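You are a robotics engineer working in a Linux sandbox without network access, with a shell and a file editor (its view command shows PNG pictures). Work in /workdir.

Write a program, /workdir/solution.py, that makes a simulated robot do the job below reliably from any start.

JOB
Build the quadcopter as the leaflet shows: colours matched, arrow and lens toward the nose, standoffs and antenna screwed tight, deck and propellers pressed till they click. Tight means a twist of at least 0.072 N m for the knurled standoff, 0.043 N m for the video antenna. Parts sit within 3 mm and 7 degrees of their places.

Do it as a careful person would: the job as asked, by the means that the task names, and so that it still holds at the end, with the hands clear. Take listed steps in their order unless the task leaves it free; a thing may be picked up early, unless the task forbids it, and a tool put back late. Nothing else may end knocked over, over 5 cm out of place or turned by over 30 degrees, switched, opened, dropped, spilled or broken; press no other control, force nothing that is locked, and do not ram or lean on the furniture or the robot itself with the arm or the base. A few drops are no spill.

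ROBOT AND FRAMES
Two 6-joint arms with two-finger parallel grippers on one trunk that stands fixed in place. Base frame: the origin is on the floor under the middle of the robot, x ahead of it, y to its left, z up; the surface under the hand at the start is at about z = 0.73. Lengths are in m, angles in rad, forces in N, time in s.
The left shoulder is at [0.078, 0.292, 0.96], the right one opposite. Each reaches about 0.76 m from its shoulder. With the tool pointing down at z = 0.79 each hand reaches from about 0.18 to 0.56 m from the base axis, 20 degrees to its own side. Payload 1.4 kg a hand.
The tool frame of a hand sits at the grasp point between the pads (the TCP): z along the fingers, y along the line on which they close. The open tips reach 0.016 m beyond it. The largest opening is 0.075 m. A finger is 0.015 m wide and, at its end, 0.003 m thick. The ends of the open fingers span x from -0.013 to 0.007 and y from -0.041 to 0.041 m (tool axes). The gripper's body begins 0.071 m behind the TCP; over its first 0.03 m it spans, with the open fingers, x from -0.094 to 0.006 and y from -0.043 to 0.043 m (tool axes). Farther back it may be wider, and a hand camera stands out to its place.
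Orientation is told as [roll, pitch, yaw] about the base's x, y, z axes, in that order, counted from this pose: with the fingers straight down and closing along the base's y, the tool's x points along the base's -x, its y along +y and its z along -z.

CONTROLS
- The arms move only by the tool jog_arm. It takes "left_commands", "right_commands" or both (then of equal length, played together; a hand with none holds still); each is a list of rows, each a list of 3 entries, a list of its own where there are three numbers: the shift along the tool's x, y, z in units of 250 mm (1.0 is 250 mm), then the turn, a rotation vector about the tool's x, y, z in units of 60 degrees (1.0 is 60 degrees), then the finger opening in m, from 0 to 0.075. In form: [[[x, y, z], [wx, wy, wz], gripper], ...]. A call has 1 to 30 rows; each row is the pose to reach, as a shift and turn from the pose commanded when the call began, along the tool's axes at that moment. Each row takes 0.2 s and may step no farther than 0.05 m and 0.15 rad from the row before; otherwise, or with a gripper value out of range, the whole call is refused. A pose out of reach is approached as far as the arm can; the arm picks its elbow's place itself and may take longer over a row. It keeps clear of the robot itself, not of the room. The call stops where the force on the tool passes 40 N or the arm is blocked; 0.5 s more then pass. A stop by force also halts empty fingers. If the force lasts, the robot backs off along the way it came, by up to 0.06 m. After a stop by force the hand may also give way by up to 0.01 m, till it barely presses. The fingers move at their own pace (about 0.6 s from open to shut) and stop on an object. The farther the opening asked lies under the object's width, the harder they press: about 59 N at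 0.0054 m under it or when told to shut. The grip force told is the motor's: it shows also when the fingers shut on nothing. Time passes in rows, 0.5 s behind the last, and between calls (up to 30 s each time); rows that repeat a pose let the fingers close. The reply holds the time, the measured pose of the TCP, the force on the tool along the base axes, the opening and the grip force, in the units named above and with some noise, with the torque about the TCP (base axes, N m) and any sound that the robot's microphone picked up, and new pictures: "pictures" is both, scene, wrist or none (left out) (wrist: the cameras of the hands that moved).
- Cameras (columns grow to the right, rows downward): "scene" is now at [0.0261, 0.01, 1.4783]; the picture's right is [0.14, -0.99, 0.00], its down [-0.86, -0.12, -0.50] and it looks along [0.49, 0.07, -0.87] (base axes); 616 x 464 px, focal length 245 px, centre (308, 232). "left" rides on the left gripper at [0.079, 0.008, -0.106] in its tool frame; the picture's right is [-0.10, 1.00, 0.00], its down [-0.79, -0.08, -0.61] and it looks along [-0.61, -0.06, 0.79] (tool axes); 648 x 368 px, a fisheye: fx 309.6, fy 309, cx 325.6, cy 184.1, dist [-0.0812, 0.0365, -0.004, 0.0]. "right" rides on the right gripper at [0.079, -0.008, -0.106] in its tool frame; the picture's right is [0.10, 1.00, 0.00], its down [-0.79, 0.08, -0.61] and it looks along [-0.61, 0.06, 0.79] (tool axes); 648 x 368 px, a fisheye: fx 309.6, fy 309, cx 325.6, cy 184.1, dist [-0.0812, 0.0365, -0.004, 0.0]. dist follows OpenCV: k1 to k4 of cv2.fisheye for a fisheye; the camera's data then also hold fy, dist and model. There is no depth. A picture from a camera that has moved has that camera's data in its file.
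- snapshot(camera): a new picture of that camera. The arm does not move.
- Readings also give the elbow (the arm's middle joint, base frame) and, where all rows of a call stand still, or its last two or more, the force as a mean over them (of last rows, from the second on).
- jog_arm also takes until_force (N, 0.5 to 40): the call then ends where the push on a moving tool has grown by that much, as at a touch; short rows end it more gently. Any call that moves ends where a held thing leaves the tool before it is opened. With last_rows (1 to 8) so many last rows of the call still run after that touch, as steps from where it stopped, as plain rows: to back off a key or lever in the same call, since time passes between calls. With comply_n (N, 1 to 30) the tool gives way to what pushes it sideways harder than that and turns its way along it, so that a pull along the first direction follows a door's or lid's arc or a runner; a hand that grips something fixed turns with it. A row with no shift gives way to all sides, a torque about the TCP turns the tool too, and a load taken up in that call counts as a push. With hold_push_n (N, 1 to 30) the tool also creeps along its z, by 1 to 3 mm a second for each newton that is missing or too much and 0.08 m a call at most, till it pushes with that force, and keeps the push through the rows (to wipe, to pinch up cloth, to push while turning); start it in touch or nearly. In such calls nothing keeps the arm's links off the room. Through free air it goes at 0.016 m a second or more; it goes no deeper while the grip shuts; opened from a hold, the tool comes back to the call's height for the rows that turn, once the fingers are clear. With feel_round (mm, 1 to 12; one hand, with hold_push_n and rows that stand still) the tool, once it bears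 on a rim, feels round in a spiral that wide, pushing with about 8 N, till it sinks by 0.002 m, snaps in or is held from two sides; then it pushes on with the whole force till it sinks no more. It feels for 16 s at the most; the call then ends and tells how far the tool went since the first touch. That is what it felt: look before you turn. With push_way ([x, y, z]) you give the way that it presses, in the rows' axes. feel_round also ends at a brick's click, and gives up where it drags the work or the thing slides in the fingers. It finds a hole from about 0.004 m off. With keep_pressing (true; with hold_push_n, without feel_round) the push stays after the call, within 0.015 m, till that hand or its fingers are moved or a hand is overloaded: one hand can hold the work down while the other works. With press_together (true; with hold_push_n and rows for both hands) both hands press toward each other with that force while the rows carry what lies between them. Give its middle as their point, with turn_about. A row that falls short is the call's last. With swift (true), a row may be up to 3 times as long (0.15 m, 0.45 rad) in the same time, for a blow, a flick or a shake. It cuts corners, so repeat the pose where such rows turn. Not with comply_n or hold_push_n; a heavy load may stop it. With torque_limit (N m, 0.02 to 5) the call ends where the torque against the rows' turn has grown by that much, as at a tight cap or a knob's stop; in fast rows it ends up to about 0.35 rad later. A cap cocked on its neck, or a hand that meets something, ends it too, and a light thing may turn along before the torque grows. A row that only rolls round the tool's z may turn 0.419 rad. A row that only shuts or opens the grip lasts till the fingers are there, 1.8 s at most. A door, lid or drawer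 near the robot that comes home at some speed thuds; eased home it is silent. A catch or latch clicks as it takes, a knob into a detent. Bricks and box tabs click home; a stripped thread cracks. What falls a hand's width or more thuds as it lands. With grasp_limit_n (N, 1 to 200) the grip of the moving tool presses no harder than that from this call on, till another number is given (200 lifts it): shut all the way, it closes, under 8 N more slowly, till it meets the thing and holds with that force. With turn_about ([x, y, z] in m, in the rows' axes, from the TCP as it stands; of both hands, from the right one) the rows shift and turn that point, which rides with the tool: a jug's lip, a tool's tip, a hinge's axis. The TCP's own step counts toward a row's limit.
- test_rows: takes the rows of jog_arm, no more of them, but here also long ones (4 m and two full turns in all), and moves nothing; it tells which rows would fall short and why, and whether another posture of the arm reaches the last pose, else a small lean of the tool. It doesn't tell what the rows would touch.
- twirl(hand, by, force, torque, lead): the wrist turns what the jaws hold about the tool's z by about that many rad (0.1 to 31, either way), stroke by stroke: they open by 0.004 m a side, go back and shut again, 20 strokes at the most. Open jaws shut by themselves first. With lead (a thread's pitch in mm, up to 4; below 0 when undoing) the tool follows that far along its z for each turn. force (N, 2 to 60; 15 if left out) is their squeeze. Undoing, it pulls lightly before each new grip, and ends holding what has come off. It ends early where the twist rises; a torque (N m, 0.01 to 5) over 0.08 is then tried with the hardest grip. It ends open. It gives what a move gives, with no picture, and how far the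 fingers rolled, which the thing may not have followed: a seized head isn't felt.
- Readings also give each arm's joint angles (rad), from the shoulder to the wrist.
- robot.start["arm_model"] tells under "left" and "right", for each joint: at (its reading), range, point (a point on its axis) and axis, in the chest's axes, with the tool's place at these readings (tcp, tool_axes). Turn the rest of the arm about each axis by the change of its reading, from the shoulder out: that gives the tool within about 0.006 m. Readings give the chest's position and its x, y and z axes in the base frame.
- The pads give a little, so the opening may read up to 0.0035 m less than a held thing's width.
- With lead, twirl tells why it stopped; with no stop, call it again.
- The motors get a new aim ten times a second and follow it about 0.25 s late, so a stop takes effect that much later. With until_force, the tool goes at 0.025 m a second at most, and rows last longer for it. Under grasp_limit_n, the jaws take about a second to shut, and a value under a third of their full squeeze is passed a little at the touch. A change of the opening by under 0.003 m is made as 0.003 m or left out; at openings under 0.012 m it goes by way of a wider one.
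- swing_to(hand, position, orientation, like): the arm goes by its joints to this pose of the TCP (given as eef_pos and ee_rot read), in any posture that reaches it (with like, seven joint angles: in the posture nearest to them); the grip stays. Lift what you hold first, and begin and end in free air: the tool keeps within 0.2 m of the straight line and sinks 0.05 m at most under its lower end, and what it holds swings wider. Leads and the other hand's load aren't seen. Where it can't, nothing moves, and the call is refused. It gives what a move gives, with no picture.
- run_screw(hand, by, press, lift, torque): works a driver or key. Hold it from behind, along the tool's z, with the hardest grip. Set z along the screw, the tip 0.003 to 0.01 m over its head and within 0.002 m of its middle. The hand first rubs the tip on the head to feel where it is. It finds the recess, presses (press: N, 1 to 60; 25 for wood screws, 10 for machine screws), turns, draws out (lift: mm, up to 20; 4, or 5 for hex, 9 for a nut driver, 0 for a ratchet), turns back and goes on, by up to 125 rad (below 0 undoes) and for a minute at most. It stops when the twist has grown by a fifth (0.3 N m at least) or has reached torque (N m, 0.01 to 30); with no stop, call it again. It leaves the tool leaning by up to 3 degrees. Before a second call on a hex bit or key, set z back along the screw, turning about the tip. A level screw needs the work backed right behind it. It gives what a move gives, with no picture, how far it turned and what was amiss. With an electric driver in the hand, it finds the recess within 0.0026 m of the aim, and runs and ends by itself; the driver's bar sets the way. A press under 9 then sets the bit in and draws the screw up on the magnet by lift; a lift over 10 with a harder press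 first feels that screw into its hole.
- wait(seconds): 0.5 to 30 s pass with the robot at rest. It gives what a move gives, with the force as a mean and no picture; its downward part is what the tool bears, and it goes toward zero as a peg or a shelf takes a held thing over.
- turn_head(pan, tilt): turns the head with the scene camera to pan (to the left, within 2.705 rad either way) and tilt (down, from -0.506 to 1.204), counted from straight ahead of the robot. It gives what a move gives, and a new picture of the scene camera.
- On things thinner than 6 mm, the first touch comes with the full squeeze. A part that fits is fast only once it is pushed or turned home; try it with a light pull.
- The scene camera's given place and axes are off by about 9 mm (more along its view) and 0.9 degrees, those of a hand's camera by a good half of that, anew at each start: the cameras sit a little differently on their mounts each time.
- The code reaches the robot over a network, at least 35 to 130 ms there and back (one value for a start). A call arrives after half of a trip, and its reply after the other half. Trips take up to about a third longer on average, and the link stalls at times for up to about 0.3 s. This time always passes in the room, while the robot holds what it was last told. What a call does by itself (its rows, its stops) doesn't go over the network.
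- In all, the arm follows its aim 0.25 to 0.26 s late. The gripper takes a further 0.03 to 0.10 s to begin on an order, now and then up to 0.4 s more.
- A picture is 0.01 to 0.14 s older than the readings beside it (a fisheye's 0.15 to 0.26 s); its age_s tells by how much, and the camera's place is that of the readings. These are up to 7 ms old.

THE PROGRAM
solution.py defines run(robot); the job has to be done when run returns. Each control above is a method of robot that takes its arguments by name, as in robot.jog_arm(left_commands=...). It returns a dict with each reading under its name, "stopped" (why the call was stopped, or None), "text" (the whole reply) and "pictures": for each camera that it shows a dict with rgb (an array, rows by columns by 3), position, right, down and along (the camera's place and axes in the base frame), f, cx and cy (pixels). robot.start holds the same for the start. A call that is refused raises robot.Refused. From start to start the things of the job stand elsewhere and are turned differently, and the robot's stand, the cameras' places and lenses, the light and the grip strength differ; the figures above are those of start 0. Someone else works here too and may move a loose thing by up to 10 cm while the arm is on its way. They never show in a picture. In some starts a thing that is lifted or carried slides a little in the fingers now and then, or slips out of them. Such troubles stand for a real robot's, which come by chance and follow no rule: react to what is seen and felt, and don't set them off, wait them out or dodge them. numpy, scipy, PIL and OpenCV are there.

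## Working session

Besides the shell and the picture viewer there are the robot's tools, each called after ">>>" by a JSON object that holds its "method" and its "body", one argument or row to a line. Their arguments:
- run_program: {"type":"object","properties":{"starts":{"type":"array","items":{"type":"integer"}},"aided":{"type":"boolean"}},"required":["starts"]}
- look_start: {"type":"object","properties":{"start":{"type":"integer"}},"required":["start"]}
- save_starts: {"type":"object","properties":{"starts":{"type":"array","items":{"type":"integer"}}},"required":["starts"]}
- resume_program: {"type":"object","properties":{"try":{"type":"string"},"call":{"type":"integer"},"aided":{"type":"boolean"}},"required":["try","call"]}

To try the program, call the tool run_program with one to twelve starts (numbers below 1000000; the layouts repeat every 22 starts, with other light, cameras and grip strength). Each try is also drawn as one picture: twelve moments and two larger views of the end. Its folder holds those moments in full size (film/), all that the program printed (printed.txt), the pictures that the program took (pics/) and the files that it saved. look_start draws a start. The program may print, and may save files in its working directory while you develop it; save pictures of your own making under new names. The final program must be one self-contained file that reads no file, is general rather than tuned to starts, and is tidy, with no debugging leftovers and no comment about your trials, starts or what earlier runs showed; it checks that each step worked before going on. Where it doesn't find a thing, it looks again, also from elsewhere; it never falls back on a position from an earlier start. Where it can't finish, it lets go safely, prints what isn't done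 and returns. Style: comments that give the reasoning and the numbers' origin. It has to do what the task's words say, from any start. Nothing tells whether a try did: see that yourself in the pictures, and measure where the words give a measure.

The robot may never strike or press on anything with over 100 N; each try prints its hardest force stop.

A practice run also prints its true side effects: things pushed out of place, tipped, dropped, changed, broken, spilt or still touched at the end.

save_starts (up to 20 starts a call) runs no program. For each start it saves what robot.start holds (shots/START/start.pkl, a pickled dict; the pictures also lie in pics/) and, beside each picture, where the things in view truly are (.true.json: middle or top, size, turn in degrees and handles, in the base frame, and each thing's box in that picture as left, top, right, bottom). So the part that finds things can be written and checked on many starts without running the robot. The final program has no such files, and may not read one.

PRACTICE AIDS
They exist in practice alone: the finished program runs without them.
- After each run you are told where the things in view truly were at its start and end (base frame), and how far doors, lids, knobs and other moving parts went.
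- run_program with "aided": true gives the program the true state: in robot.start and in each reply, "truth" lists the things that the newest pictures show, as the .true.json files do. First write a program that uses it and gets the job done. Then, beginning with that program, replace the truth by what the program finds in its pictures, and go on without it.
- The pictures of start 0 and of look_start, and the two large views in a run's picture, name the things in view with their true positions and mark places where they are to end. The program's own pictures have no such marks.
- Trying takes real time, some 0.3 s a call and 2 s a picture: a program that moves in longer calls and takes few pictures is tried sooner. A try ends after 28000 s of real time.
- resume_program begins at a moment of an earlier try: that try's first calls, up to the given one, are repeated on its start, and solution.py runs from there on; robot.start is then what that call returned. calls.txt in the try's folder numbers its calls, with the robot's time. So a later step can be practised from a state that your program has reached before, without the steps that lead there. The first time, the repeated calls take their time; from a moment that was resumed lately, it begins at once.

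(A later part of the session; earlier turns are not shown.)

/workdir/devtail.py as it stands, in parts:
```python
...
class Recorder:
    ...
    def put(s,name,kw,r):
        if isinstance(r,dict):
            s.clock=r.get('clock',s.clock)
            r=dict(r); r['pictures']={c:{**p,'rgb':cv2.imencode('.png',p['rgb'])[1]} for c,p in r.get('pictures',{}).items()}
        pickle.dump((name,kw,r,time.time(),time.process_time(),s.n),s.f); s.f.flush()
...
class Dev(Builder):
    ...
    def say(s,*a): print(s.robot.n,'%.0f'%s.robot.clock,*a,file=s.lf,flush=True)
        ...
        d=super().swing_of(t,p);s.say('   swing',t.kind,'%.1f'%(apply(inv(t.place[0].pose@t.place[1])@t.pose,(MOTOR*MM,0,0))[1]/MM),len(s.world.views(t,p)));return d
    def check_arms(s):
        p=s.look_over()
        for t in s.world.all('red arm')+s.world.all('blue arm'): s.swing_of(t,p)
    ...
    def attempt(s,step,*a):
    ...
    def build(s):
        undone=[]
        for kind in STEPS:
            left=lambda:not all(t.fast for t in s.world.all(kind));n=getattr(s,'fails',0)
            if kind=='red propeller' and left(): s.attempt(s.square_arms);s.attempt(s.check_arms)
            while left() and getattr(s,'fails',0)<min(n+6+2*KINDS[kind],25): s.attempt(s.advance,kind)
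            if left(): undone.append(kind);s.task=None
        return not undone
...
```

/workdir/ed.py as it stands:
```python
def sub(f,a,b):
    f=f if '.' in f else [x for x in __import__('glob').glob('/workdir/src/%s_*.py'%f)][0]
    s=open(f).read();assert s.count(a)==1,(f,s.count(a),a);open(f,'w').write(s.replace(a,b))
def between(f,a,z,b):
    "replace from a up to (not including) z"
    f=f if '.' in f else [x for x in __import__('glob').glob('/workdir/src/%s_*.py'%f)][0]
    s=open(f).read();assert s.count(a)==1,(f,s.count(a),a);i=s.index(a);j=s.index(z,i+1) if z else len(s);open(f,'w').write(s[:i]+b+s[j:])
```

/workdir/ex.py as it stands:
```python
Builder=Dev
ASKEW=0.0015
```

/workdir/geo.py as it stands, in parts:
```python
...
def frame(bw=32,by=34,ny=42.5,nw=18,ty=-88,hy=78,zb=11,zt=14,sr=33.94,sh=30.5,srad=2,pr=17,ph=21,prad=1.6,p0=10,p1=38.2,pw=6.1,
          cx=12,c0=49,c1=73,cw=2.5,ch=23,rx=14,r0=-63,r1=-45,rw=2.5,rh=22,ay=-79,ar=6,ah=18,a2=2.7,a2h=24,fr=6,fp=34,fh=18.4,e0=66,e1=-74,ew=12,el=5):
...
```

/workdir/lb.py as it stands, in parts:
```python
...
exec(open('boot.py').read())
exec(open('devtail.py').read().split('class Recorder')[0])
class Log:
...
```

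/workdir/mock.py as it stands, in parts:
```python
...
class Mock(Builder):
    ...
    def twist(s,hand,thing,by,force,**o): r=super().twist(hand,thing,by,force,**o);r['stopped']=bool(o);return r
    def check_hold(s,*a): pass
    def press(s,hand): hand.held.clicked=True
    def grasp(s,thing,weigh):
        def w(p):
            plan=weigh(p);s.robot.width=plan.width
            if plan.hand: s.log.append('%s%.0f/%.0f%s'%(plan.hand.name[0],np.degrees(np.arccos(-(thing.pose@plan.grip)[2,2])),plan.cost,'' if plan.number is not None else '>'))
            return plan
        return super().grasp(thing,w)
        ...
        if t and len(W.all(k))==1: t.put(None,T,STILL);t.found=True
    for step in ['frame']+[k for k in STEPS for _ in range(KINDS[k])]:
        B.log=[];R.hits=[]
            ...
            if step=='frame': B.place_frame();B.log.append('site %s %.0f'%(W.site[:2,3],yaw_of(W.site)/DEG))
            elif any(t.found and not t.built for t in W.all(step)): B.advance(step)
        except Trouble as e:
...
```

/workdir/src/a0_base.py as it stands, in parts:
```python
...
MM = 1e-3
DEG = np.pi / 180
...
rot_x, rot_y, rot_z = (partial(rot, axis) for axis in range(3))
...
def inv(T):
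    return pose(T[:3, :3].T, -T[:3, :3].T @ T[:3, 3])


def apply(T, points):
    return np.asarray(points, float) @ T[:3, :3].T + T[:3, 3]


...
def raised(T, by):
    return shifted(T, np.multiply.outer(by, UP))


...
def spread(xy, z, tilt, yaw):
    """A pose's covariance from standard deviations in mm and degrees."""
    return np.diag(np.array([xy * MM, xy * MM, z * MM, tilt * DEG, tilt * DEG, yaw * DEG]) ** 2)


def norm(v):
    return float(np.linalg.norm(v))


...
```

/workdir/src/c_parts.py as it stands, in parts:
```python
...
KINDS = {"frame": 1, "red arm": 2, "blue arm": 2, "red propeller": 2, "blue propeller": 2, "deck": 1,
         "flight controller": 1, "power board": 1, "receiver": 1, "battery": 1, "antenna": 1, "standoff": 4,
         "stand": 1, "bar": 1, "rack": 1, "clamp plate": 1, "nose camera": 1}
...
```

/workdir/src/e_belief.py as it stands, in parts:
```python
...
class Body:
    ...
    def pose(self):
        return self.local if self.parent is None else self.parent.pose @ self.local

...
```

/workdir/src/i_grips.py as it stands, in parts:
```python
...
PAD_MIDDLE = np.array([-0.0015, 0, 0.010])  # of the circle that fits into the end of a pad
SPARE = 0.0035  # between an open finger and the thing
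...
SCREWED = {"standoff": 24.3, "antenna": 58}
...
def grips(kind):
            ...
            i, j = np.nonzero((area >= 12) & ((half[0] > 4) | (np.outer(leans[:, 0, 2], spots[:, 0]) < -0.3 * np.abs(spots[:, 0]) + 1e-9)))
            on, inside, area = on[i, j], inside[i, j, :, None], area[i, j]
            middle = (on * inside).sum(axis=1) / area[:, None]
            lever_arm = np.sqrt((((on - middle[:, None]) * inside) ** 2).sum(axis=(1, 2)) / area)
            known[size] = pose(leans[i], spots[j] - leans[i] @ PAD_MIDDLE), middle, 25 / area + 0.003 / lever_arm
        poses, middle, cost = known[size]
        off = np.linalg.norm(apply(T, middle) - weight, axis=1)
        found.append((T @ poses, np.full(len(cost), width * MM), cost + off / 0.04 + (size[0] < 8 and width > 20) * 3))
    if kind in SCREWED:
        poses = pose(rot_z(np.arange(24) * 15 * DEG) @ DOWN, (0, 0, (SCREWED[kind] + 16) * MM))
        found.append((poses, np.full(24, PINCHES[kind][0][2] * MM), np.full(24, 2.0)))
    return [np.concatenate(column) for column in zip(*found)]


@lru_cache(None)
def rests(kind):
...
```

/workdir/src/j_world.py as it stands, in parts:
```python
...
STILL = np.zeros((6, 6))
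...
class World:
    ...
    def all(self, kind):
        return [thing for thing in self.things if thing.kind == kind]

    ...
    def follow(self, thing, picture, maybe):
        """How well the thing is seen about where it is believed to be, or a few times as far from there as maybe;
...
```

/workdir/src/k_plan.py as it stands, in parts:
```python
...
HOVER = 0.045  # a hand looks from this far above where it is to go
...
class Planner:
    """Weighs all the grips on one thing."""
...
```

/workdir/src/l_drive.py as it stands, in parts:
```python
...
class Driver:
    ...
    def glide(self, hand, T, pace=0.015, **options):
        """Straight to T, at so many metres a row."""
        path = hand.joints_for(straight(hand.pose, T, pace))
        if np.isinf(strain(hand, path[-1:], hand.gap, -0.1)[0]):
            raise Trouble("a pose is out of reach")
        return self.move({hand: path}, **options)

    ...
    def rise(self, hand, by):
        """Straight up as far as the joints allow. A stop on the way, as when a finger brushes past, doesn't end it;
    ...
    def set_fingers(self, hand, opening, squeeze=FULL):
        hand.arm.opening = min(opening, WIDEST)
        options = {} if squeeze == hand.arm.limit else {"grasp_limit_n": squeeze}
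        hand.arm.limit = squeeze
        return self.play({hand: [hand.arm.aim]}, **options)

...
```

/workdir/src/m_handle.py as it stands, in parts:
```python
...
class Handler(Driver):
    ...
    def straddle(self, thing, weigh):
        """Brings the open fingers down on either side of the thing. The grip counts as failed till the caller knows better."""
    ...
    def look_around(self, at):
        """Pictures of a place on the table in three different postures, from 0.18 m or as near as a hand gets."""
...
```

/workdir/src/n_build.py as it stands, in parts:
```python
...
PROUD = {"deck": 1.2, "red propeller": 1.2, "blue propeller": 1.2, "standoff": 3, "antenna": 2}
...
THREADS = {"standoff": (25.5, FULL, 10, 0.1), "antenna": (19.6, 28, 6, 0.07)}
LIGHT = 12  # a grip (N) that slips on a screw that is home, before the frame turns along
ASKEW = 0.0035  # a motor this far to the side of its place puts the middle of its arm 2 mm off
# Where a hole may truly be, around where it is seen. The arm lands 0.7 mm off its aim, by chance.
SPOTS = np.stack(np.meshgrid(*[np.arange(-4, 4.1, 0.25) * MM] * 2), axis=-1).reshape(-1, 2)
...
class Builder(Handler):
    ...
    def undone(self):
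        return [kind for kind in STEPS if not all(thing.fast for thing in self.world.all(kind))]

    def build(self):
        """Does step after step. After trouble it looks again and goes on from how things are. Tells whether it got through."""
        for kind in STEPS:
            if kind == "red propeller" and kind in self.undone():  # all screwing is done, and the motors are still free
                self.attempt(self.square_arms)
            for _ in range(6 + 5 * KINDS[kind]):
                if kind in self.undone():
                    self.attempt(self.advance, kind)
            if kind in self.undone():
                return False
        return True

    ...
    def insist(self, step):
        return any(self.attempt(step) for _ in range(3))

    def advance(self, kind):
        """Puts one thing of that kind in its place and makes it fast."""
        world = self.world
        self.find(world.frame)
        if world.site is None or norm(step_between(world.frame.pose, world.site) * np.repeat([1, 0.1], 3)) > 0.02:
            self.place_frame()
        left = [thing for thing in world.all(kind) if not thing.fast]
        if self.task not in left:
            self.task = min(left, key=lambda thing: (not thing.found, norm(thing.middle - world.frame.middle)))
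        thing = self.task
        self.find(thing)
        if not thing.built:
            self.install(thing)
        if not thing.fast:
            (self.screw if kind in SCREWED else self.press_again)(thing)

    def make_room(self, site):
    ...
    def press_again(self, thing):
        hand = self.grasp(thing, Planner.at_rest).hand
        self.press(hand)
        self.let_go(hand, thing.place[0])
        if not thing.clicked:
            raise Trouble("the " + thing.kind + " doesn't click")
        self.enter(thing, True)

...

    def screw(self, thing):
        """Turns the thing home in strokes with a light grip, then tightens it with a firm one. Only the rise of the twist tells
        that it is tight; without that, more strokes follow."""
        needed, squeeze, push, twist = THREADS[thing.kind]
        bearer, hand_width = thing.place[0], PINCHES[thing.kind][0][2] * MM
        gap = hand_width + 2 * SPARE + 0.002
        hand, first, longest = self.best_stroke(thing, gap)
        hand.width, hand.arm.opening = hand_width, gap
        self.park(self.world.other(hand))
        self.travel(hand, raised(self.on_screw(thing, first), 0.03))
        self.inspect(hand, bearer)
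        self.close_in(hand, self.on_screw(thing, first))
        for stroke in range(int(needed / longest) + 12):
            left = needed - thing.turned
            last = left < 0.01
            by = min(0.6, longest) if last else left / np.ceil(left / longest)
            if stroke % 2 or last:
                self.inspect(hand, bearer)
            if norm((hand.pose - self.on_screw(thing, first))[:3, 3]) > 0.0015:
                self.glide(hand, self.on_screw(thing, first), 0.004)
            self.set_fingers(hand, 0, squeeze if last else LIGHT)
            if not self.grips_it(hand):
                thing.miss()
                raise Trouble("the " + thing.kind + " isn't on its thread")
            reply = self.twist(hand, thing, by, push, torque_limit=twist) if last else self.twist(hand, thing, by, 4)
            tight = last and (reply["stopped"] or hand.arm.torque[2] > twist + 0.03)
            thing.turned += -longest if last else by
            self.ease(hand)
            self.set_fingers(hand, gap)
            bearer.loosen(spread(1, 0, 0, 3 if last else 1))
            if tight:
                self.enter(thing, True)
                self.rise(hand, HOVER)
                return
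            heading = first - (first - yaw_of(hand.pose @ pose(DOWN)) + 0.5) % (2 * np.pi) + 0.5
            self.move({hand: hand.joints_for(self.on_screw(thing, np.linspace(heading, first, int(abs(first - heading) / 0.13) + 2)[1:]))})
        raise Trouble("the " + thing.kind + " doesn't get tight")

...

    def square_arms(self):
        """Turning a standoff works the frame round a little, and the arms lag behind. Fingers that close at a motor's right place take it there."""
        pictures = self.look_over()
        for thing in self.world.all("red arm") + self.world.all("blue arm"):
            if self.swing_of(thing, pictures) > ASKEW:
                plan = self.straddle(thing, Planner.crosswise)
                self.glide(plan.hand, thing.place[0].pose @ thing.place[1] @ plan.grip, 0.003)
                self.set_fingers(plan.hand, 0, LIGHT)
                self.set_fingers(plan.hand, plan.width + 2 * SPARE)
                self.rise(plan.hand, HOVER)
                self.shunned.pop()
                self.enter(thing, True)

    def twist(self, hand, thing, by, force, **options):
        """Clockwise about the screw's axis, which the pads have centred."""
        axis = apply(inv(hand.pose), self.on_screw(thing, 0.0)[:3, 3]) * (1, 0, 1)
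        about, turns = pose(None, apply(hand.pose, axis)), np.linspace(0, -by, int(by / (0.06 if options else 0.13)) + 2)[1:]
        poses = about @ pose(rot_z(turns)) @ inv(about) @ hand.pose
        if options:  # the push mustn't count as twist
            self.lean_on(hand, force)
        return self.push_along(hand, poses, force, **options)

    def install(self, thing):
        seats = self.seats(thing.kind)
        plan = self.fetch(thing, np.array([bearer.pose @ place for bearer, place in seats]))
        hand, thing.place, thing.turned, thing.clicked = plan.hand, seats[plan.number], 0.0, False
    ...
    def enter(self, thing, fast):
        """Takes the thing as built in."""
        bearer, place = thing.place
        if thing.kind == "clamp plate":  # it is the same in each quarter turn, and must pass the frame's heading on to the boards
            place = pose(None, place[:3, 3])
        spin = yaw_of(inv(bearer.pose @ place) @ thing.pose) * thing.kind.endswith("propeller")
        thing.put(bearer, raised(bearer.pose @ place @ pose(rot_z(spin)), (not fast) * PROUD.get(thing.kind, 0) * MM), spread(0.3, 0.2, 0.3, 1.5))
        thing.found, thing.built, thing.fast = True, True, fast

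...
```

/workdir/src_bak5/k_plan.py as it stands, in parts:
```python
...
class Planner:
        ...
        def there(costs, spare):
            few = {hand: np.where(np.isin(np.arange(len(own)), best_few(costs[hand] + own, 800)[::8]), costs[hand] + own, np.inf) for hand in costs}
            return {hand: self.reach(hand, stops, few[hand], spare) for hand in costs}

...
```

```bash
cd /workdir && ./lq 025_120 983 1080 110; ./lq 025_124 1018 1050 110; sed -n '/class Thing/,/class Hand/p' src/e_belief.py
```

```text
984 STEP blue propeller cpu 135
984 plan blue propeller [573 535 739] left lean 22 cost 5.3 to 0 [524 174 770] pad [0.0 0.0 13.8] w 13
987 fit blue propeller q0.76 n220 [-0.3 -0.2 0.0][0.1 0.2 -0.1]
990 descended 1 [0.4 -1.0 0.3] F [-1.3 -0.9 0.8]
991 gripped, gap 12.7 of 13.1
994 fit blue propeller q0.68 n254 SHIFT [-0.1 -0.2 -3.1][-1.1 4.6 5.0]
994 fit blue arm q0.80 n299 [0.3 -1.2 -0.6][0.3 0.1 0.2]
994 off seat [-0.5 -0.7 33.2][5.2 1.0 -4.0]
996 at [-0.4 -1.3 10.7] F [-0.9 -0.6 5.2]
999 at [0.6 -0.4 10.7] F [-0.8 -0.9 5.4]
1001 fit blue propeller q0.67 n249 [-0.2 0.1 0.3][-0.4 -0.5 -0.5]
1001 fit blue arm q0.79 n320 SHIFT [-3.0 1.2 0.7][0.1 -0.0 0.3]
1001 off seat [-3.7 1.2 15.2][-0.0 -0.0 1.1]
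1003 at [1.0 0.4 9.7] F [0.1 0.5 5.4]
1006 at [1.3 0.3 9.6] F [-1.1 -0.5 6.1]
1009 at [-3.4 1.4 9.6] F [-1.9 1.2 4.4]
1011 fit blue propeller q0.67 n249 [-0.3 0.0 0.5][-0.3 -0.4 -0.5]
1011 fit blue arm q0.81 n305 SHIFT [2.7 -1.4 -1.4][0.2 0.1 0.3]
1011 off seat [-4.9 1.9 11.1][0.6 0.8 0.8]
1013 at [0.7 0.2 9.6] F [-1.9 -0.4 3.4]
1016 at [0.8 -0.3 9.3] F [-0.8 2.0 5.0]
1019 at [-1.6 0.6 9.2] F [-2.0 0.9 4.5]
1021 fit blue propeller q0.67 n248 [-0.0 -0.0 0.1][-0.0 -0.1 -0.0]
1021 fit blue arm q0.80 n323 [0.1 0.5 0.1][-0.1 -0.0 -0.1]
1021 off seat [-1.8 0.5 14.7][0.1 -0.2 -0.0]
1023 at [-0.3 0.2 9.4] F [-1.8 0.1 4.2]
1026 at [0.2 -0.5 9.5] F [-1.0 0.1 5.2]
1029 at [0.3 1.0 9.4] F [-1.2 0.2 4.0]
1031 fit blue propeller q0.66 n248 [-0.0 0.0 0.0][-0.0 -0.0 -0.1]
1031 fit blue arm q0.80 n314 [-0.3 -0.1 -0.3][0.1 0.0 0.0]
1031 off seat [-1.9 1.5 13.3][0.3 -0.1 0.3]
1033 at [-1.4 0.1 8.8] F [-1.1 1.8 4.8]
1036 at [-0.9 -0.2 9.1] F [-3.6 1.9 4.2]
1039 at [0.8 -1.2 9.2] F [-0.4 -0.1 4.5]
1041 fit blue propeller q0.66 n247 [-0.0 -0.0 0.0][-0.0 -0.1 -0.1]
1041 fit blue arm q0.81 n308 [0.1 -0.3 -0.3][0.1 0.1 0.1]
1041 off seat [-2.6 0.0 11.1][0.2 0.7 0.2]
1043 at [1.6 -0.3 9.1] F [-1.0 1.0 4.5]
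1043 TROUBLE the blue propeller doesn't go on
1043 STEP blue propeller cpu 139
1047 fit blue propeller q0.67 n247 [-0.0 -0.0 0.1][-0.2 0.1 -0.3]
1051 descended 3 [-0.4 -0.5 3.5] F [-1.9 3.1 10.3]
1056 fit blue propeller q0.82 n221 SHIFT [-3.6 1.9 1.7][0.1 0.1 -0.3]
1056 plan blue propeller [344 -21 739] left lean 7 cost 3.5 to 0 [524 172 770] pad [0.0 0.0 9.3] w 13
1059 fit blue propeller q0.88 n174 [-0.7 0.2 -0.3][0.0 0.3 -0.3]
1061 descended 1 [-1.0 -0.6 -0.5] F [1.2 -0.9 0.7]
1062 gripped, gap 13.2 of 13.1
1066 fit blue propeller q0.81 n155 [0.5 0.0 -0.5][1.2 0.2 -0.3]
1066 fit blue arm q0.87 n132 [0.2 -0.2 0.1][0.1 -0.0 -0.0]
1066 off seat [0.3 0.8 31.8][-1.1 -0.4 0.3]
1068 at [0.6 0.6 8.0] F [-1.6 -0.4 2.0]
1071 at [1.2 -0.6 8.2] F [-0.9 0.9 2.3]
1073 fit blue propeller q0.80 n144 [0.2 0.0 -0.3][0.3 0.0 -0.1]
1073 fit blue arm q0.78 n153 [-0.2 -0.6 -0.1][-0.0 -0.0 -0.0]
1073 off seat [-0.8 0.4 13.8][-0.3 0.1 -0.0]
1075 at [-1.1 -0.3 3.4] F [-0.9 1.1 0.6]
1076 at [-0.5 0.1 2.1] F [2.0 1.0 4.1]
1076 lowered True
1077 leant 11 F [-2.8 1.2 12.5] moved [-0.8 0.5 -2.7]
1078 SOUND snap
1078 leant 19 F [-0.6 -0.1 19.9] moved [-0.5 0.1 -2.1]
1079 leant 4 F [-3.9 1.8 4.0] moved [0.6 -0.6 2.5]
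1018 fit blue propeller q0.78 n128 [0.0 -0.0 -0.0][0.2 0.1 -0.0]
1018 fit blue arm q0.85 n162 [-0.3 0.7 -0.1][-0.1 0.0 0.1]
1018 off seat [-3.3 1.7 11.4][0.1 0.8 0.1]
1020 at [-0.1 -1.2 8.8] F [-0.3 0.7 3.7]
1023 at [-1.0 0.0 8.7] F [-0.8 0.4 3.6]
1026 at [-1.9 1.6 3.3] F [-0.4 -0.2 2.9]
1027 at [-2.2 1.3 2.8] F [-1.4 0.6 3.9]
1027 lowered True
1028 leant 11 F [0.5 0.3 13.7] moved [-1.2 1.5 -2.4]
1029 leant 19 F [0.0 1.6 20.7] moved [-1.2 0.9 -1.3]
1030 SOUND snap
1030 leant 27 F [0.6 0.5 27.1] moved [-4.3 4.2 -7.4]
1031 SOUND pop
1031 leant 4 F [0.6 -0.4 5.0] moved [5.9 -6.1 9.8]
1036 fit blue arm q0.75 n124 [0.4 -0.3 -0.1][0.1 0.1 0.0]
1036 frame at [411.0 111.2 730.3] 179.6
1036 fit blue propeller q0.84 n134 [-2.0 0.5 -0.9][0.5 0.8 -0.2]
1036 sits True [-1.1 1.0 3.1][0.4 1.5 0.2]
1036 fit blue propeller q0.82 n135 [-0.1 -0.2 -0.4][0.1 0.4 -0.1]
1036 plan blue propeller [500 20 780] right lean 30 cost 3.8 to 0 [500 20 771] pad [-0.0 0.0 10.8] w 13
1040 fit blue propeller q0.78 n178 [0.6 0.2 0.2][0.1 0.1 0.1]
1042 descended 1 [-0.5 -0.2 -1.4] F [-0.1 -0.2 0.8]
1043 gripped, gap 12.6 of 13.1
1044 leant 11 F [1.5 1.6 14.2] moved [-2.2 -0.3 -2.5]
1045 SOUND snap
1045 leant 19 F [0.2 0.8 21.2] moved [-0.7 -1.2 -2.4]
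1046 leant 4 F [-1.9 -1.8 5.2] moved [2.5 1.2 2.6]
1049 STEP blue propeller cpu 140
1049 plan blue propeller [449 454 739] left lean 7 cost 3.5 to 0 [319 199 769] pad [0.0 -0.0 9.3] w 13
class Thing(Body):
    def __init__(self, belief, kind):
        super().__init__(belief, None, np.eye(4), np.zeros((6, 6)))
        self.kind, self.shape = kind, SHAPES[kind]
        self.found = self.built = self.fast = False  # fast: also pressed or screwed home, where that is asked
        self.clicked = False
        self.quality = self.stud = self.turned = 0.0
        self.hints, self.missed, self.place = [], [], None

    @property
    def middle(self):
        return apply(self.pose, self.shape.middle)

    def pieces(self):
        return [(self.shape, self.pose)]

    def miss(self):
        """It isn't where it was believed to be."""
        self.found = self.built = False
        self.missed.append(self.middle)


# The hand cameras' nominal mounts, as the task gives them.
def mount_of(side):
    R = rot_z(-side * 5.6 * DEG) @ rot_y(-37.75 * DEG) @ rot_z(np.pi / 2)
    return pose(R, (0.0795, -side * 0.0078, -0.106))


class Hand:
```

```bash
cd /workdir && grep -n "^SEATS" -A16 src/*.py | cut -c1-200; cat > e2.py <<'EOF'
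import re,glob,numpy as np,sys
from collections import defaultdict
top=defaultdict(list);home=defaultdict(list);fail=defaultdict(list);hops=defaultdict(list)
for f in sorted(glob.glob('runs/02[0125]_start*/log.txt')):
    kind=None;seq=[];n=0;tops=[]
    for l in open(f):
        w=l.split()
        if len(w)<3: continue
        if w[2]=='plan': kind=' '.join(w[3:5]).split(' [')[0].replace('red ','').replace('blue ','');seq=[];n=0;tops=[]
        if w[2]=='at':
            v=[float(x) for x in re.findall(r'-?\d+\.\d',l.split(' at ')[1])];seq.append(v)
            if v[2]>=v[3]-1.3: top[kind].append(v[2]-v[3]);n+=1;tops.append(v[2])
        if w[2]=='lowered':
            (home if w[3]=='True' else fail)[kind].append((seq[-1][2],np.median(tops[-3:])-seq[-1][2] if tops else np.nan,f[5:17],w[0]))
            if w[3]=='True': hops[kind].append(n+1)
for k in top:
    print(k,'top-lead pct',np.percentile(top[k],[0,5,50,95,100]).round(1),len(top[k]),'home',np.percentile([h[0] for h in home[k]],[0,5,50,95,100]).round(1),len(home[k]),'hops',np.mean(hops[k]).round(1),np.max(hops[k]))
    print('   fails',[(h[0],round(float(h[1]),1)) for h in fail[k]][:60])
EOF
./py e2.py
```

```text
src/c_parts.py:118:SEATS = {
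src/c_parts.py-119-    "red arm": ("frame", [pose(rot_z(a)) for a in DIAGONALS[::2]], 16.5),
src/c_parts.py-120-    "blue arm": ("frame", [pose(rot_z(a)) for a in DIAGONALS[1::2]], 16.5),
src/c_parts.py-121-    "clamp plate": ("frame", [pose(None, (0, 0, 20.7 * MM))], 10.1),
src/c_parts.py-122-    "standoff": ("frame", [pose(None, np.array([x, y, 23.7]) * MM) for x, y in CORNERS], 7.1),
src/c_parts.py-123-    "power board": ("clamp plate", [pose(None, (0, 0, 3 * MM))], 22.5),
src/c_parts.py-124-    "flight controller": ("clamp plate", [pose(None, (0, 0, 11.8 * MM))], 13.7),
src/c_parts.py-125-    "receiver": ("frame", [pose(None, np.array([0, -54, BED]) * MM)], 8),
src/c_parts.py-126-    "nose camera": ("frame", [pose(None, np.array([0, 61, BED]) * MM)], 9),
src/c_parts.py-127-    "antenna": ("frame", [pose(None, np.array([0, -79, 18.8]) * MM)], 6.8),
src/c_parts.py-128-    "deck": ("frame", [pose(None, (0, 0, 53.7 * MM))], 6),
src/c_parts.py-129-    "battery": ("deck", [pose(None, (0, 0, 3 * MM))], 9.6),
src/c_parts.py-130-    "red propeller": ("red arm", [pose(None, np.array([MOTOR, 0, 39.1]) * MM)], 8.4),
src/c_parts.py-131-    "blue propeller": ("blue arm", [pose(None, np.array([MOTOR, 0, 39.1]) * MM)], 8.4),
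src/c_parts.py-132-}
src/c_parts.py-133-FINGERS = [Shape(finger_solids(side), 1.5) for side in (1, -1)]
src/c_parts.py-134-PALM = Shape([box(-94, 7, -44, 44, -84, -61, "finger"), rod(-44, 0, 30, -198, -84, "finger")], 8)
arm top-lead pct [-1.3 -1.2 -0.2  1.   3. ] 108 home [-0.7 -0.1  1.2  2.   2.5] 82 hops 2.2 14
   fails [(15.0, nan), (14.7, nan), (4.9, nan), (14.0, nan), (13.5, 2.7), (3.1, nan), (7.3, 8.9), (7.2, 9.0), (4.5, 11.7), (3.1, 13.1)]
standoff top-lead pct [-1.3 -1.1 -0.4  0.4  2.3] 167 home [1.1 1.6 2.6 3.3 3.5] 79 hops 2.7 14
   fails [(5.6, 1.7), (6.6, -0.3), (5.6, 0.2), (5.5, 0.3), (5.4, 1.3), (5.2, 1.5), (5.4, 1.3), (4.9, 1.8), (5.0, 1.8), (5.0, 1.8), (5.4, nan)]
flight controller top-lead pct [-0.8 -0.4  0.4  6.8  7.7] 42 home [-0.9 -0.5  0.   0.8  1.4] 20 hops 2.4 7
   fails []
nose camera top-lead pct [-1.2 -1.1 -0.8  0.1  0.2] 14 home [-0.8 -0.6 -0.2  0.5  0.9] 20 hops 1.7 4
   fails [(7.4, 0.7), (7.8, 0.1), (7.6, 0.3)]
antenna top-lead pct [-0.8 -0.7 -0.2  0.7  1.4] 23 home [0.8 1.2 2.2 3.  3.5] 20 hops 2.2 6
   fails []
deck top-lead pct [-1.3 -1.2 -0.8  0.8  1.5] 14 home [0.2 0.2 0.8 1.8 2.4] 20 hops 1.7 5
   fails [(4.3, 0.7), (4.3, 0.7), (4.2, nan), (3.8, nan), (3.7, 1.4), (4.2, 0.6)]
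propeller top-lead pct [-1.2 -1.2 -0.3  1.4  2.3] 151 home [-0.4  0.3  1.8  3.3  4.2] 80 hops 2.3 12
   fails [(6.1, nan), (6.2, nan), (6.8, 0.9), (7.3, 0.3), (6.9, nan), (6.7, 0.5), (6.7, 0.5), (6.7, 0.5), (6.9, 0.3), (7.2, 0.0), (6.5, 0.7), (6.8, 0.4), (6.7, 0.8), (6.4, 1.1), (6.8, 0.8), (6.0, 1.5), (5.9, 1.6), (6.6, nan), (6.6, nan), (6.7, nan), (6.0, nan), (5.9, nan), (6.9, 0.3), (5.3, nan), (6.0, nan), (6.1, nan), (8.0, 0.0), (5.6, nan), (7.0, nan), (5.8, 1.6), (5.1, 2.3), (4.6, 2.8), (5.6, 1.8), (5.8, 1.6), (5.7, 1.7), (5.1, 2.3), (4.4, 5.6), (4.8, 5.1), (5.0, 4.9), (4.9, 4.8)]
clamp plate top-lead pct [-1.1 -1.  -0.4  0.4  0.9] 19 home [-1.  -0.8 -0.1  0.6  0.8] 20 hops 2.0 6
   fails []
battery top-lead pct [-1.  -0.9 -0.5  0.6  1.4] 20 home [-1.6 -1.4 -0.2  0.6  2.6] 20 hops 1.9 3
   fails []
power board top-lead pct [-1.3 -1.3 -0.2  6.9  7.4] 30 home [-2.  -1.3 -0.2  1.7  1.9] 20 hops 2.5 12
   fails [(19.4, nan), (19.1, nan), (19.3, nan), (21.0, nan), (20.8, 6.4), (21.0, 0.2), (20.9, 0.4)]
receiver top-lead pct [-1.2 -1.1 -0.5  0.5  0.6] 10 home [-1.7 -0.8  0.2  1.1  1.8] 20 hops 1.5 5
   fails [(6.3, 0.5)]
```

```bash
cd /workdir && cat > e1.py <<'EOF'
from ed import *
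sub('n','''            if kind == "red propeller" and kind in self.undone():  # all screwing is done, and the motors are still free
                self.attempt(self.square_arms)
''','')
sub('n','''ASKEW = 0.0035  # a motor this far to the side of its place puts the middle of its arm 2 mm off
''','''LOOSE = 3.65  # a standoff that is a stroke (rad) short of home stands 0.4 mm above the plate, and leaves the arms free
ASKEW = 0.0015  # how far to the side of its place a motor is left: half of what the task allows
''')
sub('n','''        """Puts one thing of that kind in its place and makes it fast."""''','''        """Puts one thing of that kind in its place and makes it fast. The standoffs are all run down first, and tightened
        once the arms that they clamp are square."""''')
sub('n','''        if self.task not in left:
            self.task = min(left, key=lambda thing: (not thing.found, norm(thing.middle - world.frame.middle)))
''','''        early = [thing for thing in left if kind == "standoff" and not (thing.built and thing.turned > THREADS[kind][0] - LOOSE - 0.1)]
        if self.task not in (early or left):
            self.task = min(early or left, key=lambda thing: (not thing.found, norm(thing.middle - world.frame.middle)))
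''')
sub('n','''        if not thing.fast:
            (self.screw if kind in SCREWED else self.press_again)(thing)
''','''        if kind in SCREWED:
            self.screw(thing, LOOSE if early else 0)
        elif not thing.fast:
            self.press_again(thing)
        if early == [thing]:
            self.insist(self.square_arms)
''')
sub('n','''    def screw(self, thing):
        """Turns the thing home in strokes with a light grip, then tightens it with a firm one. Only the rise of the twist tells
        that it is tight; without that, more strokes follow."""''','''    def screw(self, thing, short):
        """Turns the thing in strokes with a light grip, till it is so many rad short of home. One that is home is then tightened
        with a firm grip. Only the rise of the twist tells that it is tight; without that, more strokes follow."""''')
sub('n','''            left = needed - thing.turned
''','''            left = needed - short - thing.turned
''')
sub('n','''            if tight:
                self.enter(thing, True)
''','''            if tight or short and by > left - 0.01:
                self.enter(thing, not short)
''')
between('n','''    def square_arms(self):''','''    def twist(self''','''    def square_arms(self):
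        """Turning the standoffs works the frame round a little, and the arms lag behind."""
        for _ in range(3):
            pictures = self.look_over()
            askew = [thing for thing in self.world.all("red arm") + self.world.all("blue arm") if self.swing_of(thing, pictures) > ASKEW]
            if not askew:
                return
            for thing in askew:
                self.square(thing)

    def square(self, thing):
        """The fingers move more finely than the arm. So the hand goes 2 mm past the motor's place, and they close till one
        of them has pushed the motor there."""
        plan = self.straddle(thing, Planner.crosswise)
        hand, goal = plan.hand, thing.place[0].pose @ thing.place[1] @ plan.grip
        side = np.sign(apply(inv(goal) @ thing.pose @ plan.grip, PAD_MIDDLE)[1])
        self.glide(hand, goal @ pose(None, (0, -0.002 * side, 0)), 0.003)
        past = max(-side * apply(inv(goal) @ hand.pose, PAD_MIDDLE)[1], 0)
        for spare in (past, past + SPARE):
            self.set_fingers(hand, plan.width + 2 * spare)
        self.rise(hand, HOVER)
        self.shunned.pop()
        self.enter(thing, True)

''')
sub('n','''        thing.put(bearer, raised(bearer.pose @ place @ pose(rot_z(spin)), (not fast) * PROUD.get(thing.kind, 0) * MM), spread(0.3, 0.2, 0.3, 1.5))
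''','''        proud = 0 if fast or thing.turned else PROUD[thing.kind] * MM
        thing.put(bearer, raised(bearer.pose @ place @ pose(rot_z(spin)), proud), spread(0.3, 0.2, 0.3, 1.5))
''')
sub('devtail.py','''            if kind=='red propeller' and left(): s.attempt(s.square_arms);s.attempt(s.check_arms)
''','''            if kind=='power board' and left(): s.attempt(s.check_arms)
''')
sub('devtail.py','''    def check_arms(s):''','''    def square(s,t):
        super().square(t);s.say('   squared',t.kind)
    def check_arms(s):''')
sub('mock.py','''    def check_hold(s,*a): pass
''','''    def check_hold(s,*a): pass
    def look_over(s): s.log.append('over%d'%len(s.look_around(s.world.frame.middle)));return []
    def swing_of(s,thing,pictures):
        if getattr(thing,'squared',0): return 0
        thing.squared=1;seat=thing.place[0].pose@thing.place[1];thing.put(thing.place[0],seat@pose(None,(.03,0,0))@pose(rot_z(3*DEG))@pose(None,(-.03,0,0)),STILL);return .005
    def square(s,thing): super().square(thing);s.log.append('sq')
''')
sub('mock.py','''for _ in range(KINDS[k])]:''','''for _ in range(KINDS[k]*(1+(k=='standoff')))]:''')
sub('mock.py','''elif any(t.found and not t.built for t in W.all(step))''','''elif any(t.found and not t.fast for t in W.all(step))''')
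EOF
./py e1.py && echo 'Builder=Dev' > ex.py && ./mk && (./py mock.py 48 > v/o1.txt 2>&1 & ./py mock.py 57 > v/o2.txt 2>&1; wait); cat v/o1.txt v/o2.txt
```

```text
48 cpu 83 robot 1500 679 131 frame:l7/6> l0/2 site [0.44 0.16] 160 | arm:l34/8 | arm:l0/3 | arm:l0/3 | arm:l38/5 | plate:l22/6 | stand:r45/16> l0/3 L3.7 | stand:r0/20> r37/12> l0/3 L3.7 | stand:r38/37> l37/13> l0/3 L3.7 | stand:r23/6> rake90 r38/29> l37/14> l0/3 L3.7 over3 sq sq sq sq over3 HIT(13, [0.51, 0.06, 0.75]) | stand:L3.7 | stand:L3.7 | stand:L3.7 | stand:L3.7 | board:l8/4 | contr:r8/8> l7/3 | recei:l15/2 | camer:r15/2 | anten:l0/3 L3.7 | deck:r30/3 | batte:r52/7 | prope:l7/4 | prope:l7/4 | prope:l7/3 | prope:l52/18> l15/4
57 cpu 74 robot 1407 647 127 frame:l0/2 site [0.43 0.17] -10 | arm:l15/3 | arm:l0/3 | arm:l15/3 | arm:l3/6 | plate:l3/3 | stand:r0/20> r37/12> l0/2 L3.7 | stand:r8/20> r37/12> l0/2 L3.7 | stand:r0/20> r37/12> l0/2 L3.7 | stand:r7/20> r37/12> l0/2 L3.7 over3 sq sq sq sq over3 HIT(13, [0.34, 0.26, 0.75]) | stand:L3.7 | stand:L3.7 | stand:L3.7 | stand:L3.7 | board:l8/5 | contr:l8/3 | recei:l7/2 | camer:l8/2 | anten:r15/9> l0/3 L3.7 | deck:l30/3 | batte:r30/7> l7/2 | prope:l7/3 | prope:l8/4 | prope:l45/8 | prope:l15/4
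```

```bash
cd /workdir && tail -3 solution.py
```

```text
        except EOFError: return out
        if c[0]==n: out=c
Builder=Dev
```

>>> {"method": "run_program", "body": {
  "starts": [128,132,137,140,148]
}}

```text
start 128: the program ran to its end; ended at 2041 s after 1098 calls; force stops 0; side effects: none; picture: runs/026_start128/film.png
truly, at the start (base frame, m): quadcopter frame middle [0.557, -0.085, 0.745], turned 16.0 degrees; red motor arm middle [0.34, 0.056, 0.748], turned 7.0 degrees; blue motor arm middle [0.67, 0.272, 0.748], turned -174.0 degrees; red motor arm middle [0.389, 0.266, 0.748], turned 3.0 degrees; blue motor arm middle [0.555, 0.254, 0.754], turned 90.0 degrees; arm clamp plate middle [0.445, -0.193, 0.751], turned 175.0 degrees; green power board middle [0.402, -0.064, 0.734], turned -173.0 degrees; flight controller middle [0.391, -0.35, 0.736], turned 96.0 degrees; nose camera middle [0.554, -0.369, 0.741], turned -103.0 degrees; radio receiver middle [0.313, -0.113, 0.739], turned -87.0 degrees; small flight battery middle [0.654, -0.346, 0.743], turned 76.0 degrees; red propeller middle [0.394, 0.357, 0.739], turned -26.0 degrees; blue propeller middle [0.389, 0.459, 0.739], turned -166.0 degrees; red propeller middle [0.48, 0.119, 0.739], turned -9.0 degrees; blue propeller middle [0.678, 0.365, 0.739], turned -34.0 degrees; knurled standoff middle [0.338, -0.225, 0.736], turned 144.0 degrees
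truly, at the end (base frame, m): quadcopter frame middle [0.39, -0.07, 0.746], turned 22.0 degrees; red motor arm middle [0.418, 0.005, 0.754], turned 67.0 degrees; blue motor arm middle [0.458, -0.096, 0.754], turned -23.0 degrees; red motor arm middle [0.358, -0.136, 0.754], turned -113.0 degrees; blue motor arm middle [0.317, -0.035, 0.754], turned 157.0 degrees; arm clamp plate middle [0.388, -0.066, 0.764], turned -159.0 degrees; green power board middle [0.387, -0.065, 0.758], turned 21.0 degrees; flight controller middle [0.387, -0.066, 0.769], turned 21.0 degrees; nose camera middle [0.362, -0.004, 0.757], turned 22.0 degrees; radio receiver middle [0.408, -0.116, 0.755], turned -158.0 degrees; small flight battery middle [0.388, -0.065, 0.801], turned -158.0 degrees; red propeller middle [0.338, -0.182, 0.779], turned -114.0 degrees; blue propeller middle [0.504, -0.116, 0.779], turned 155.0 degrees; red propeller middle [0.437, 0.051, 0.779], turned -113.0 degrees; blue propeller middle [0.271, -0.016, 0.779], turned 155.0 degrees; knurled standoff middle [0.401, -0.034, 0.772], turned -47.0 degrees
The quadcopter is built.

start 132: the program ran to its end; ended at 2232 s after 1147 calls; force stops 0; side effects: none; picture: runs/026_start132/film.png
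truly, at the start (base frame, m): quadcopter frame middle [0.419, 0.08, 0.745], turned -93.0 degrees; red motor arm middle [0.675, 0.516, 0.748], turned 172.0 degrees; blue motor arm middle [0.35, 0.376, 0.748], turned -159.0 degrees; red motor arm middle [0.476, 0.194, 0.748], turned 89.0 degrees; blue motor arm middle [0.64, 0.386, 0.748], turned 4.0 degrees; arm clamp plate middle [0.364, 0.192, 0.743], turned 51.0 degrees; green power board middle [0.322, -0.055, 0.734], turned -119.0 degrees; flight controller middle [0.627, -0.334, 0.736], turned 48.0 degrees; nose camera middle [0.604, 0.027, 0.741], turned 72.0 degrees; radio receiver middle [0.455, -0.052, 0.739], turned 136.0 degrees; small flight battery middle [0.298, -0.157, 0.743], turned 56.0 degrees; red propeller middle [0.353, 0.442, 0.739], turned -4.0 degrees; blue propeller middle [0.344, 0.529, 0.739], turned -45.0 degrees; red propeller middle [0.476, 0.395, 0.739], turned -121.0 degrees; blue propeller middle [0.649, 0.464, 0.739], turned 177.0 degrees; knurled standoff middle [0.659, -0.233, 0.736], turned -136.0 degrees
truly, at the end (base frame, m): quadcopter frame middle [0.399, 0.092, 0.746], turned -142.0 degrees; red motor arm middle [0.394, 0.012, 0.754], turned -96.0 degrees; blue motor arm middle [0.325, 0.096, 0.754], turned 174.0 degrees; red motor arm middle [0.41, 0.164, 0.754], turned 85.0 degrees; blue motor arm middle [0.478, 0.08, 0.754], turned -6.0 degrees; arm clamp plate middle [0.402, 0.088, 0.764], turned 129.0 degrees; green power board middle [0.401, 0.088, 0.758], turned 39.0 degrees; flight controller middle [0.401, 0.088, 0.769], turned -141.0 degrees; nose camera middle [0.443, 0.036, 0.757], turned -141.0 degrees; radio receiver middle [0.368, 0.13, 0.755], turned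 -142.0 degrees; small flight battery middle [0.402, 0.087, 0.801], turned 38.0 degrees; red propeller middle [0.389, -0.039, 0.779], turned -96.0 degrees; blue propeller middle [0.275, 0.101, 0.779], turned -6.0 degrees; red propeller middle [0.414, 0.214, 0.779], turned -95.0 degrees; blue propeller middle [0.528, 0.075, 0.779], turned 167.0 degrees; knurled standoff middle [0.436, 0.084, 0.772], turned 87.0 degrees
408 the standoff isn't where it was | The quadcopter is built.

start 137: the program ran to its end; ended at 2259 s after 1192 calls; force stops 0; side effects: none; picture: runs/026_start137/film.png
truly, at the start (base frame, m): quadcopter frame middle [0.315, -0.044, 0.745], turned 67.0 degrees; red motor arm middle [0.269, 0.102, 0.748], turned -130.0 degrees; blue motor arm middle [0.499, 0.143, 0.748], turned 170.0 degrees; red motor arm middle [0.349, 0.309, 0.748], turned -162.0 degrees; blue motor arm middle [0.548, 0.032, 0.748], turned -97.0 degrees; arm clamp plate middle [0.432, 0.067, 0.743], turned 91.0 degrees; green power board middle [0.224, -0.234, 0.734], turned -53.0 degrees; flight controller middle [0.562, -0.251, 0.736], turned -177.0 degrees; nose camera middle [0.664, -0.405, 0.741], turned 107.0 degrees; radio receiver middle [0.564, -0.088, 0.739], turned 178.0 degrees; small flight battery middle [0.273, -0.407, 0.743], turned 86.0 degrees; red propeller middle [0.627, 0.287, 0.739], turned 51.0 degrees; blue propeller middle [0.369, 0.431, 0.739], turned 173.0 degrees; red propeller middle [0.492, 0.024, 0.739], turned -92.0 degrees; blue propeller middle [0.229, 0.304, 0.739], turned 66.0 degrees; knurled standoff middle [0.498, -0.356, 0.736], turned -71.0 degrees
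truly, at the end (base frame, m): quadcopter frame middle [0.376, -0.008, 0.746], turned -172.0 degrees; red motor arm middle [0.422, 0.049, 0.754], turned 54.0 degrees; blue motor arm middle [0.315, 0.033, 0.754], turned 144.0 degrees; red motor arm middle [0.331, -0.073, 0.754], turned -127.0 degrees; blue motor arm middle [0.438, -0.059, 0.754], turned -37.0 degrees; arm clamp plate middle [0.377, -0.013, 0.764], turned 7.0 degrees; green power board middle [0.376, -0.013, 0.758], turned 7.0 degrees; nose camera middle [0.385, -0.078, 0.757], turned -173.0 degrees; radio receiver middle [0.37, 0.041, 0.755], turned -173.0 degrees; small flight battery middle [0.377, -0.012, 0.801], turned -172.0 degrees; red propeller middle [0.452, 0.089, 0.779], turned 54.0 degrees; blue propeller middle [0.478, -0.089, 0.779], turned 143.0 degrees; red propeller middle [0.301, -0.114, 0.779], turned 54.0 degrees; blue propeller middle [0.274, 0.063, 0.779], turned -37.0 degrees; knurled standoff middle [0.404, -0.033, 0.772], turned 91.0 degrees; knurled standoff middle [0.356, -0.04, 0.772], turned -172.0 degrees
79 the red arm has slipped out | 118 the red arm has slipped out | 314 the standoff doesn't go on | The quadcopter is built.

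start 140: the program ran to its end; ended at 2836 s after 1464 calls; force stops 0; side effects: none; picture: runs/026_start140/film.png
truly, at the start (base frame, m): quadcopter frame middle [0.357, -0.031, 0.745], turned -10.0 degrees; red motor arm middle [0.529, 0.0, 0.748], turned -148.0 degrees; blue motor arm middle [0.502, 0.251, 0.748], turned 4.0 degrees; red motor arm middle [0.384, 0.153, 0.748], turned 0.0 degrees; blue motor arm middle [0.546, 0.146, 0.748], turned -175.0 degrees; arm clamp plate middle [0.286, -0.223, 0.746], turned 70.0 degrees; green power board middle [0.75, -0.465, 0.734], turned 113.0 degrees; flight controller middle [0.466, -0.09, 0.736], turned -159.0 degrees; nose camera middle [0.586, -0.349, 0.741], turned 110.0 degrees; radio receiver middle [0.659, -0.363, 0.739], turned 127.0 degrees; small flight battery middle [0.559, -0.133, 0.743], turned 118.0 degrees; red propeller middle [0.396, 0.434, 0.739], turned 167.0 degrees; blue propeller middle [0.413, 0.33, 0.739], turned -91.0 degrees; red propeller middle [0.591, 0.346, 0.739], turned -32.0 degrees; blue propeller middle [0.653, 0.219, 0.739], turned -88.0 degrees; knurled standoff middle [0.626, -0.43, 0.736], turned 168.0 degrees
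truly, at the end (base frame, m): quadcopter frame middle [0.368, -0.067, 0.746], turned 1.0 degrees; red motor arm middle [0.315, -0.118, 0.754], turned -133.0 degrees; blue motor arm middle [0.423, -0.115, 0.754], turned -43.0 degrees; red motor arm middle [0.42, -0.007, 0.754], turned 47.0 degrees; blue motor arm middle [0.312, -0.009, 0.754], turned 137.0 degrees; arm clamp plate middle [0.368, -0.063, 0.764], turned 91.0 degrees; green power board middle [0.369, -0.063, 0.758], turned -179.0 degrees; flight controller middle [0.369, -0.063, 0.769], turned 1.0 degrees; nose camera middle [0.367, 0.005, 0.757], turned 1.0 degrees; radio receiver middle [0.369, -0.116, 0.755], turned -179.0 degrees; small flight battery middle [0.367, -0.063, 0.801], turned -179.0 degrees; red propeller middle [0.395, 0.444, 0.739], turned 159.0 degrees; blue propeller middle [0.275, 0.025, 0.779], turned -43.0 degrees; red propeller middle [0.468, 0.082, 0.739], turned -23.0 degrees; blue propeller middle [0.46, -0.149, 0.779], turned 137.0 degrees; knurled standoff middle [0.344, -0.087, 0.772], turned -3.0 degrees
61 a finger met something at the red arm | 1102 the red propeller doesn't go on | 1117 no grip fits the red propeller | 1162 the red propeller isn't where it was | 1208 the red propeller isn't where it was | 1256 the red propeller isn't where it was | 1300 the red propeller isn't where it was | 1353 the fingers missed the red propeller | 1366 the red propeller isn't where it was | 1376 no grip fits the red propeller | 1421 the red propeller isn't where it was | Not done: red propeller

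start 148: the program ran to its end; ended at 4498 s after 2294 calls; force stops 0; side effects: qd stand was pushed out of place; picture: runs/026_start148/film.png
truly, at the start (base frame, m): quadcopter frame middle [0.294, -0.031, 0.745], turned 10.0 degrees; red motor arm middle [0.563, 0.127, 0.748], turned 88.0 degrees; blue motor arm middle [0.259, 0.289, 0.748], turned 103.0 degrees; red motor arm middle [0.352, 0.151, 0.748], turned -17.0 degrees; blue motor arm middle [0.4, 0.332, 0.748], turned -6.0 degrees; arm clamp plate middle [0.256, -0.396, 0.75], turned -32.0 degrees; green power board middle [0.381, 0.007, 0.734], turned 119.0 degrees; flight controller middle [0.289, -0.368, 0.736], turned -87.0 degrees; nose camera middle [0.655, -0.434, 0.741], turned -81.0 degrees; radio receiver middle [0.298, -0.24, 0.739], turned -9.0 degrees; small flight battery middle [0.504, 0.009, 0.743], turned 33.0 degrees; red propeller middle [0.703, 0.418, 0.739], turned 17.0 degrees; blue propeller middle [0.355, 0.472, 0.739], turned -14.0 degrees; red propeller middle [0.54, 0.416, 0.739], turned 0.0 degrees; blue propeller middle [0.631, 0.276, 0.739], turned 126.0 degrees; knurled standoff middle [0.597, -0.363, 0.736], turned -17.0 degrees
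truly, at the end (base frame, m): quadcopter frame middle [0.31, -0.117, 0.776], turned 127.0 degrees; red motor arm middle [0.299, -0.189, 0.771], turned -101.0 degrees; blue motor arm middle [0.388, -0.124, 0.759], turned -7.0 degrees; red motor arm middle [0.321, -0.039, 0.759], turned 84.0 degrees; blue motor arm middle [0.238, -0.101, 0.775], turned 170.0 degrees; arm clamp plate middle [0.256, -0.396, 0.75], turned -32.0 degrees; green power board middle [0.45, -0.294, 0.734], turned 150.0 degrees; flight controller middle [0.289, -0.368, 0.736], turned -87.0 degrees; nose camera middle [0.655, -0.434, 0.741], turned -81.0 degrees; radio receiver middle [0.298, -0.24, 0.739], turned -10.0 degrees; small flight battery middle [0.504, 0.009, 0.743], turned 33.0 degrees; red propeller middle [0.703, 0.418, 0.739], turned 17.0 degrees; blue propeller middle [0.355, 0.472, 0.739], turned -14.0 degrees; red propeller middle [0.54, 0.416, 0.739], turned 0.0 degrees; blue propeller middle [0.631, 0.276, 0.739], turned 126.0 degrees; knurled standoff middle [0.345, -0.119, 0.749], turned 122.0 degrees
196 the fingers missed the clamp plate | 256 the clamp plate is nowhere to be seen | 314 the clamp plate is nowhere to be seen | 373 the clamp plate is nowhere to be seen | 431 the clamp plate is nowhere to be seen | 489 the clamp plate is nowhere to be seen | 547 the clamp plate is nowhere to be seen | 604 the clamp plate is nowhere to be seen | 1504 the standoff isn't on its thread | 1519 no grip fits the standoff | 1545 the standoff doesn't get down to the table | 1601 the standoff isn't where it was | 1676 the standoff isn't where it was | 1724 the standoff isn't where it was | 1789 the standoff is nowhere to be seen | 1839 the standoff isn't where it was | 1904 the standoff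 is nowhere to be seen | 1953 the standoff isn't where it was | 2018 the standoff is nowhere to be seen | 2070 a finger met something at the standoff | 2073 the standoff isn't where it was | 2134 the standoff is nowhere to be seen | 2192 the frame is nowhere to be seen | 2242 the frame is nowhere to be seen | 2293 the frame is nowhere to be seen | Not done: clamp plate, standoff, power board, flight controller, receiver, nose camera, antenna, deck, battery, red propeller, blue propeller
```

```bash
cd /workdir && for s in 128 132 137 140; do echo == $s; grep -E "swing|squared|check_arms|CRASH" runs/026_start$s/log.txt | cut -c1-110 | awk '{ if ($3=="swing") printf "%s%s(%s) ", substr($4,1,1), $6, $7; else printf "%s ", $3 }'; echo; done; head -3 runs/026_start148/log.txt | cut -c1-300; ./lq 026_148 170 260 150
```

```text
== 128
r1.4(2) r-0.2(3) b0.1(1) b-1.2(1) STEP r0.5(2) r-0.1(2) b-0.3(2) b-0.6(1) 
== 132
r3.9(3) r1.2(2) b2.5(1) b2.7(2) squared squared squared r1.4(3) r1.1(2) b1.7(1) b1.9(2) squared squared r1.3(3) r1.3(2) b1.1(1) b1.7(2) squared STEP r2.0(3) r1.2(2) b1.6(1) b1.6(2) 
== 137
r5.9(1) r5.4(3) b4.4(1) b4.9(1) squared squared squared squared r2.0(1) r1.3(3) b2.1(1) b-0.0(1) squared squared r1.0(1) r1.3(3) b1.1(1) b-0.1(1) STEP r0.9(1) r1.7(3) b1.4(2) b-0.3(1) 
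== 140
r3.4(2) r2.5(2) b2.2(1) b3.1(1) squared squared squared squared r1.2(2) r1.8(2) b2.3(1) b1.6(1) squared squared squared r1.2(2) r1.4(2) b1.7(1) b1.3(1) squared STEP r1.4(2) r1.6(2) b2.0(1) b1.7(1) 
0 0 STEP set_up cpu 1
34 27 found clamp plate 0.00
34 27 STEP red arm cpu 18
188 missing []
188 plan clamp plate [369 24 748] left lean 7 cost 8.4 to 2 [369 18 751] pad [-13.0 0.0 25.6] w 29
192 fit clamp plate q0.52 n54 [1.7 -1.3 0.5][1.1 1.8 -0.0]
192 fit clamp plate q0.47 n52 [0.0 0.0 0.0][0.0 0.0 0.0]
194 descended 1 [0.6 0.9 1.3] F [0.5 -0.1 -0.2]
196 TROUBLE the fingers missed the clamp plate
196 STEP clamp plate cpu 43
197 look_at [368 25 747]
203 missing ['clamp plate']
203 look_everywhere
237 missing ['clamp plate']
237 look_at [629 504 749]
247 missing ['clamp plate']
247 look_at [695 504 749]
256 missing ['clamp plate']
256 TROUBLE the clamp plate is nowhere to be seen
256 STEP clamp plate cpu 63
256 look_at [369 25 747]
```

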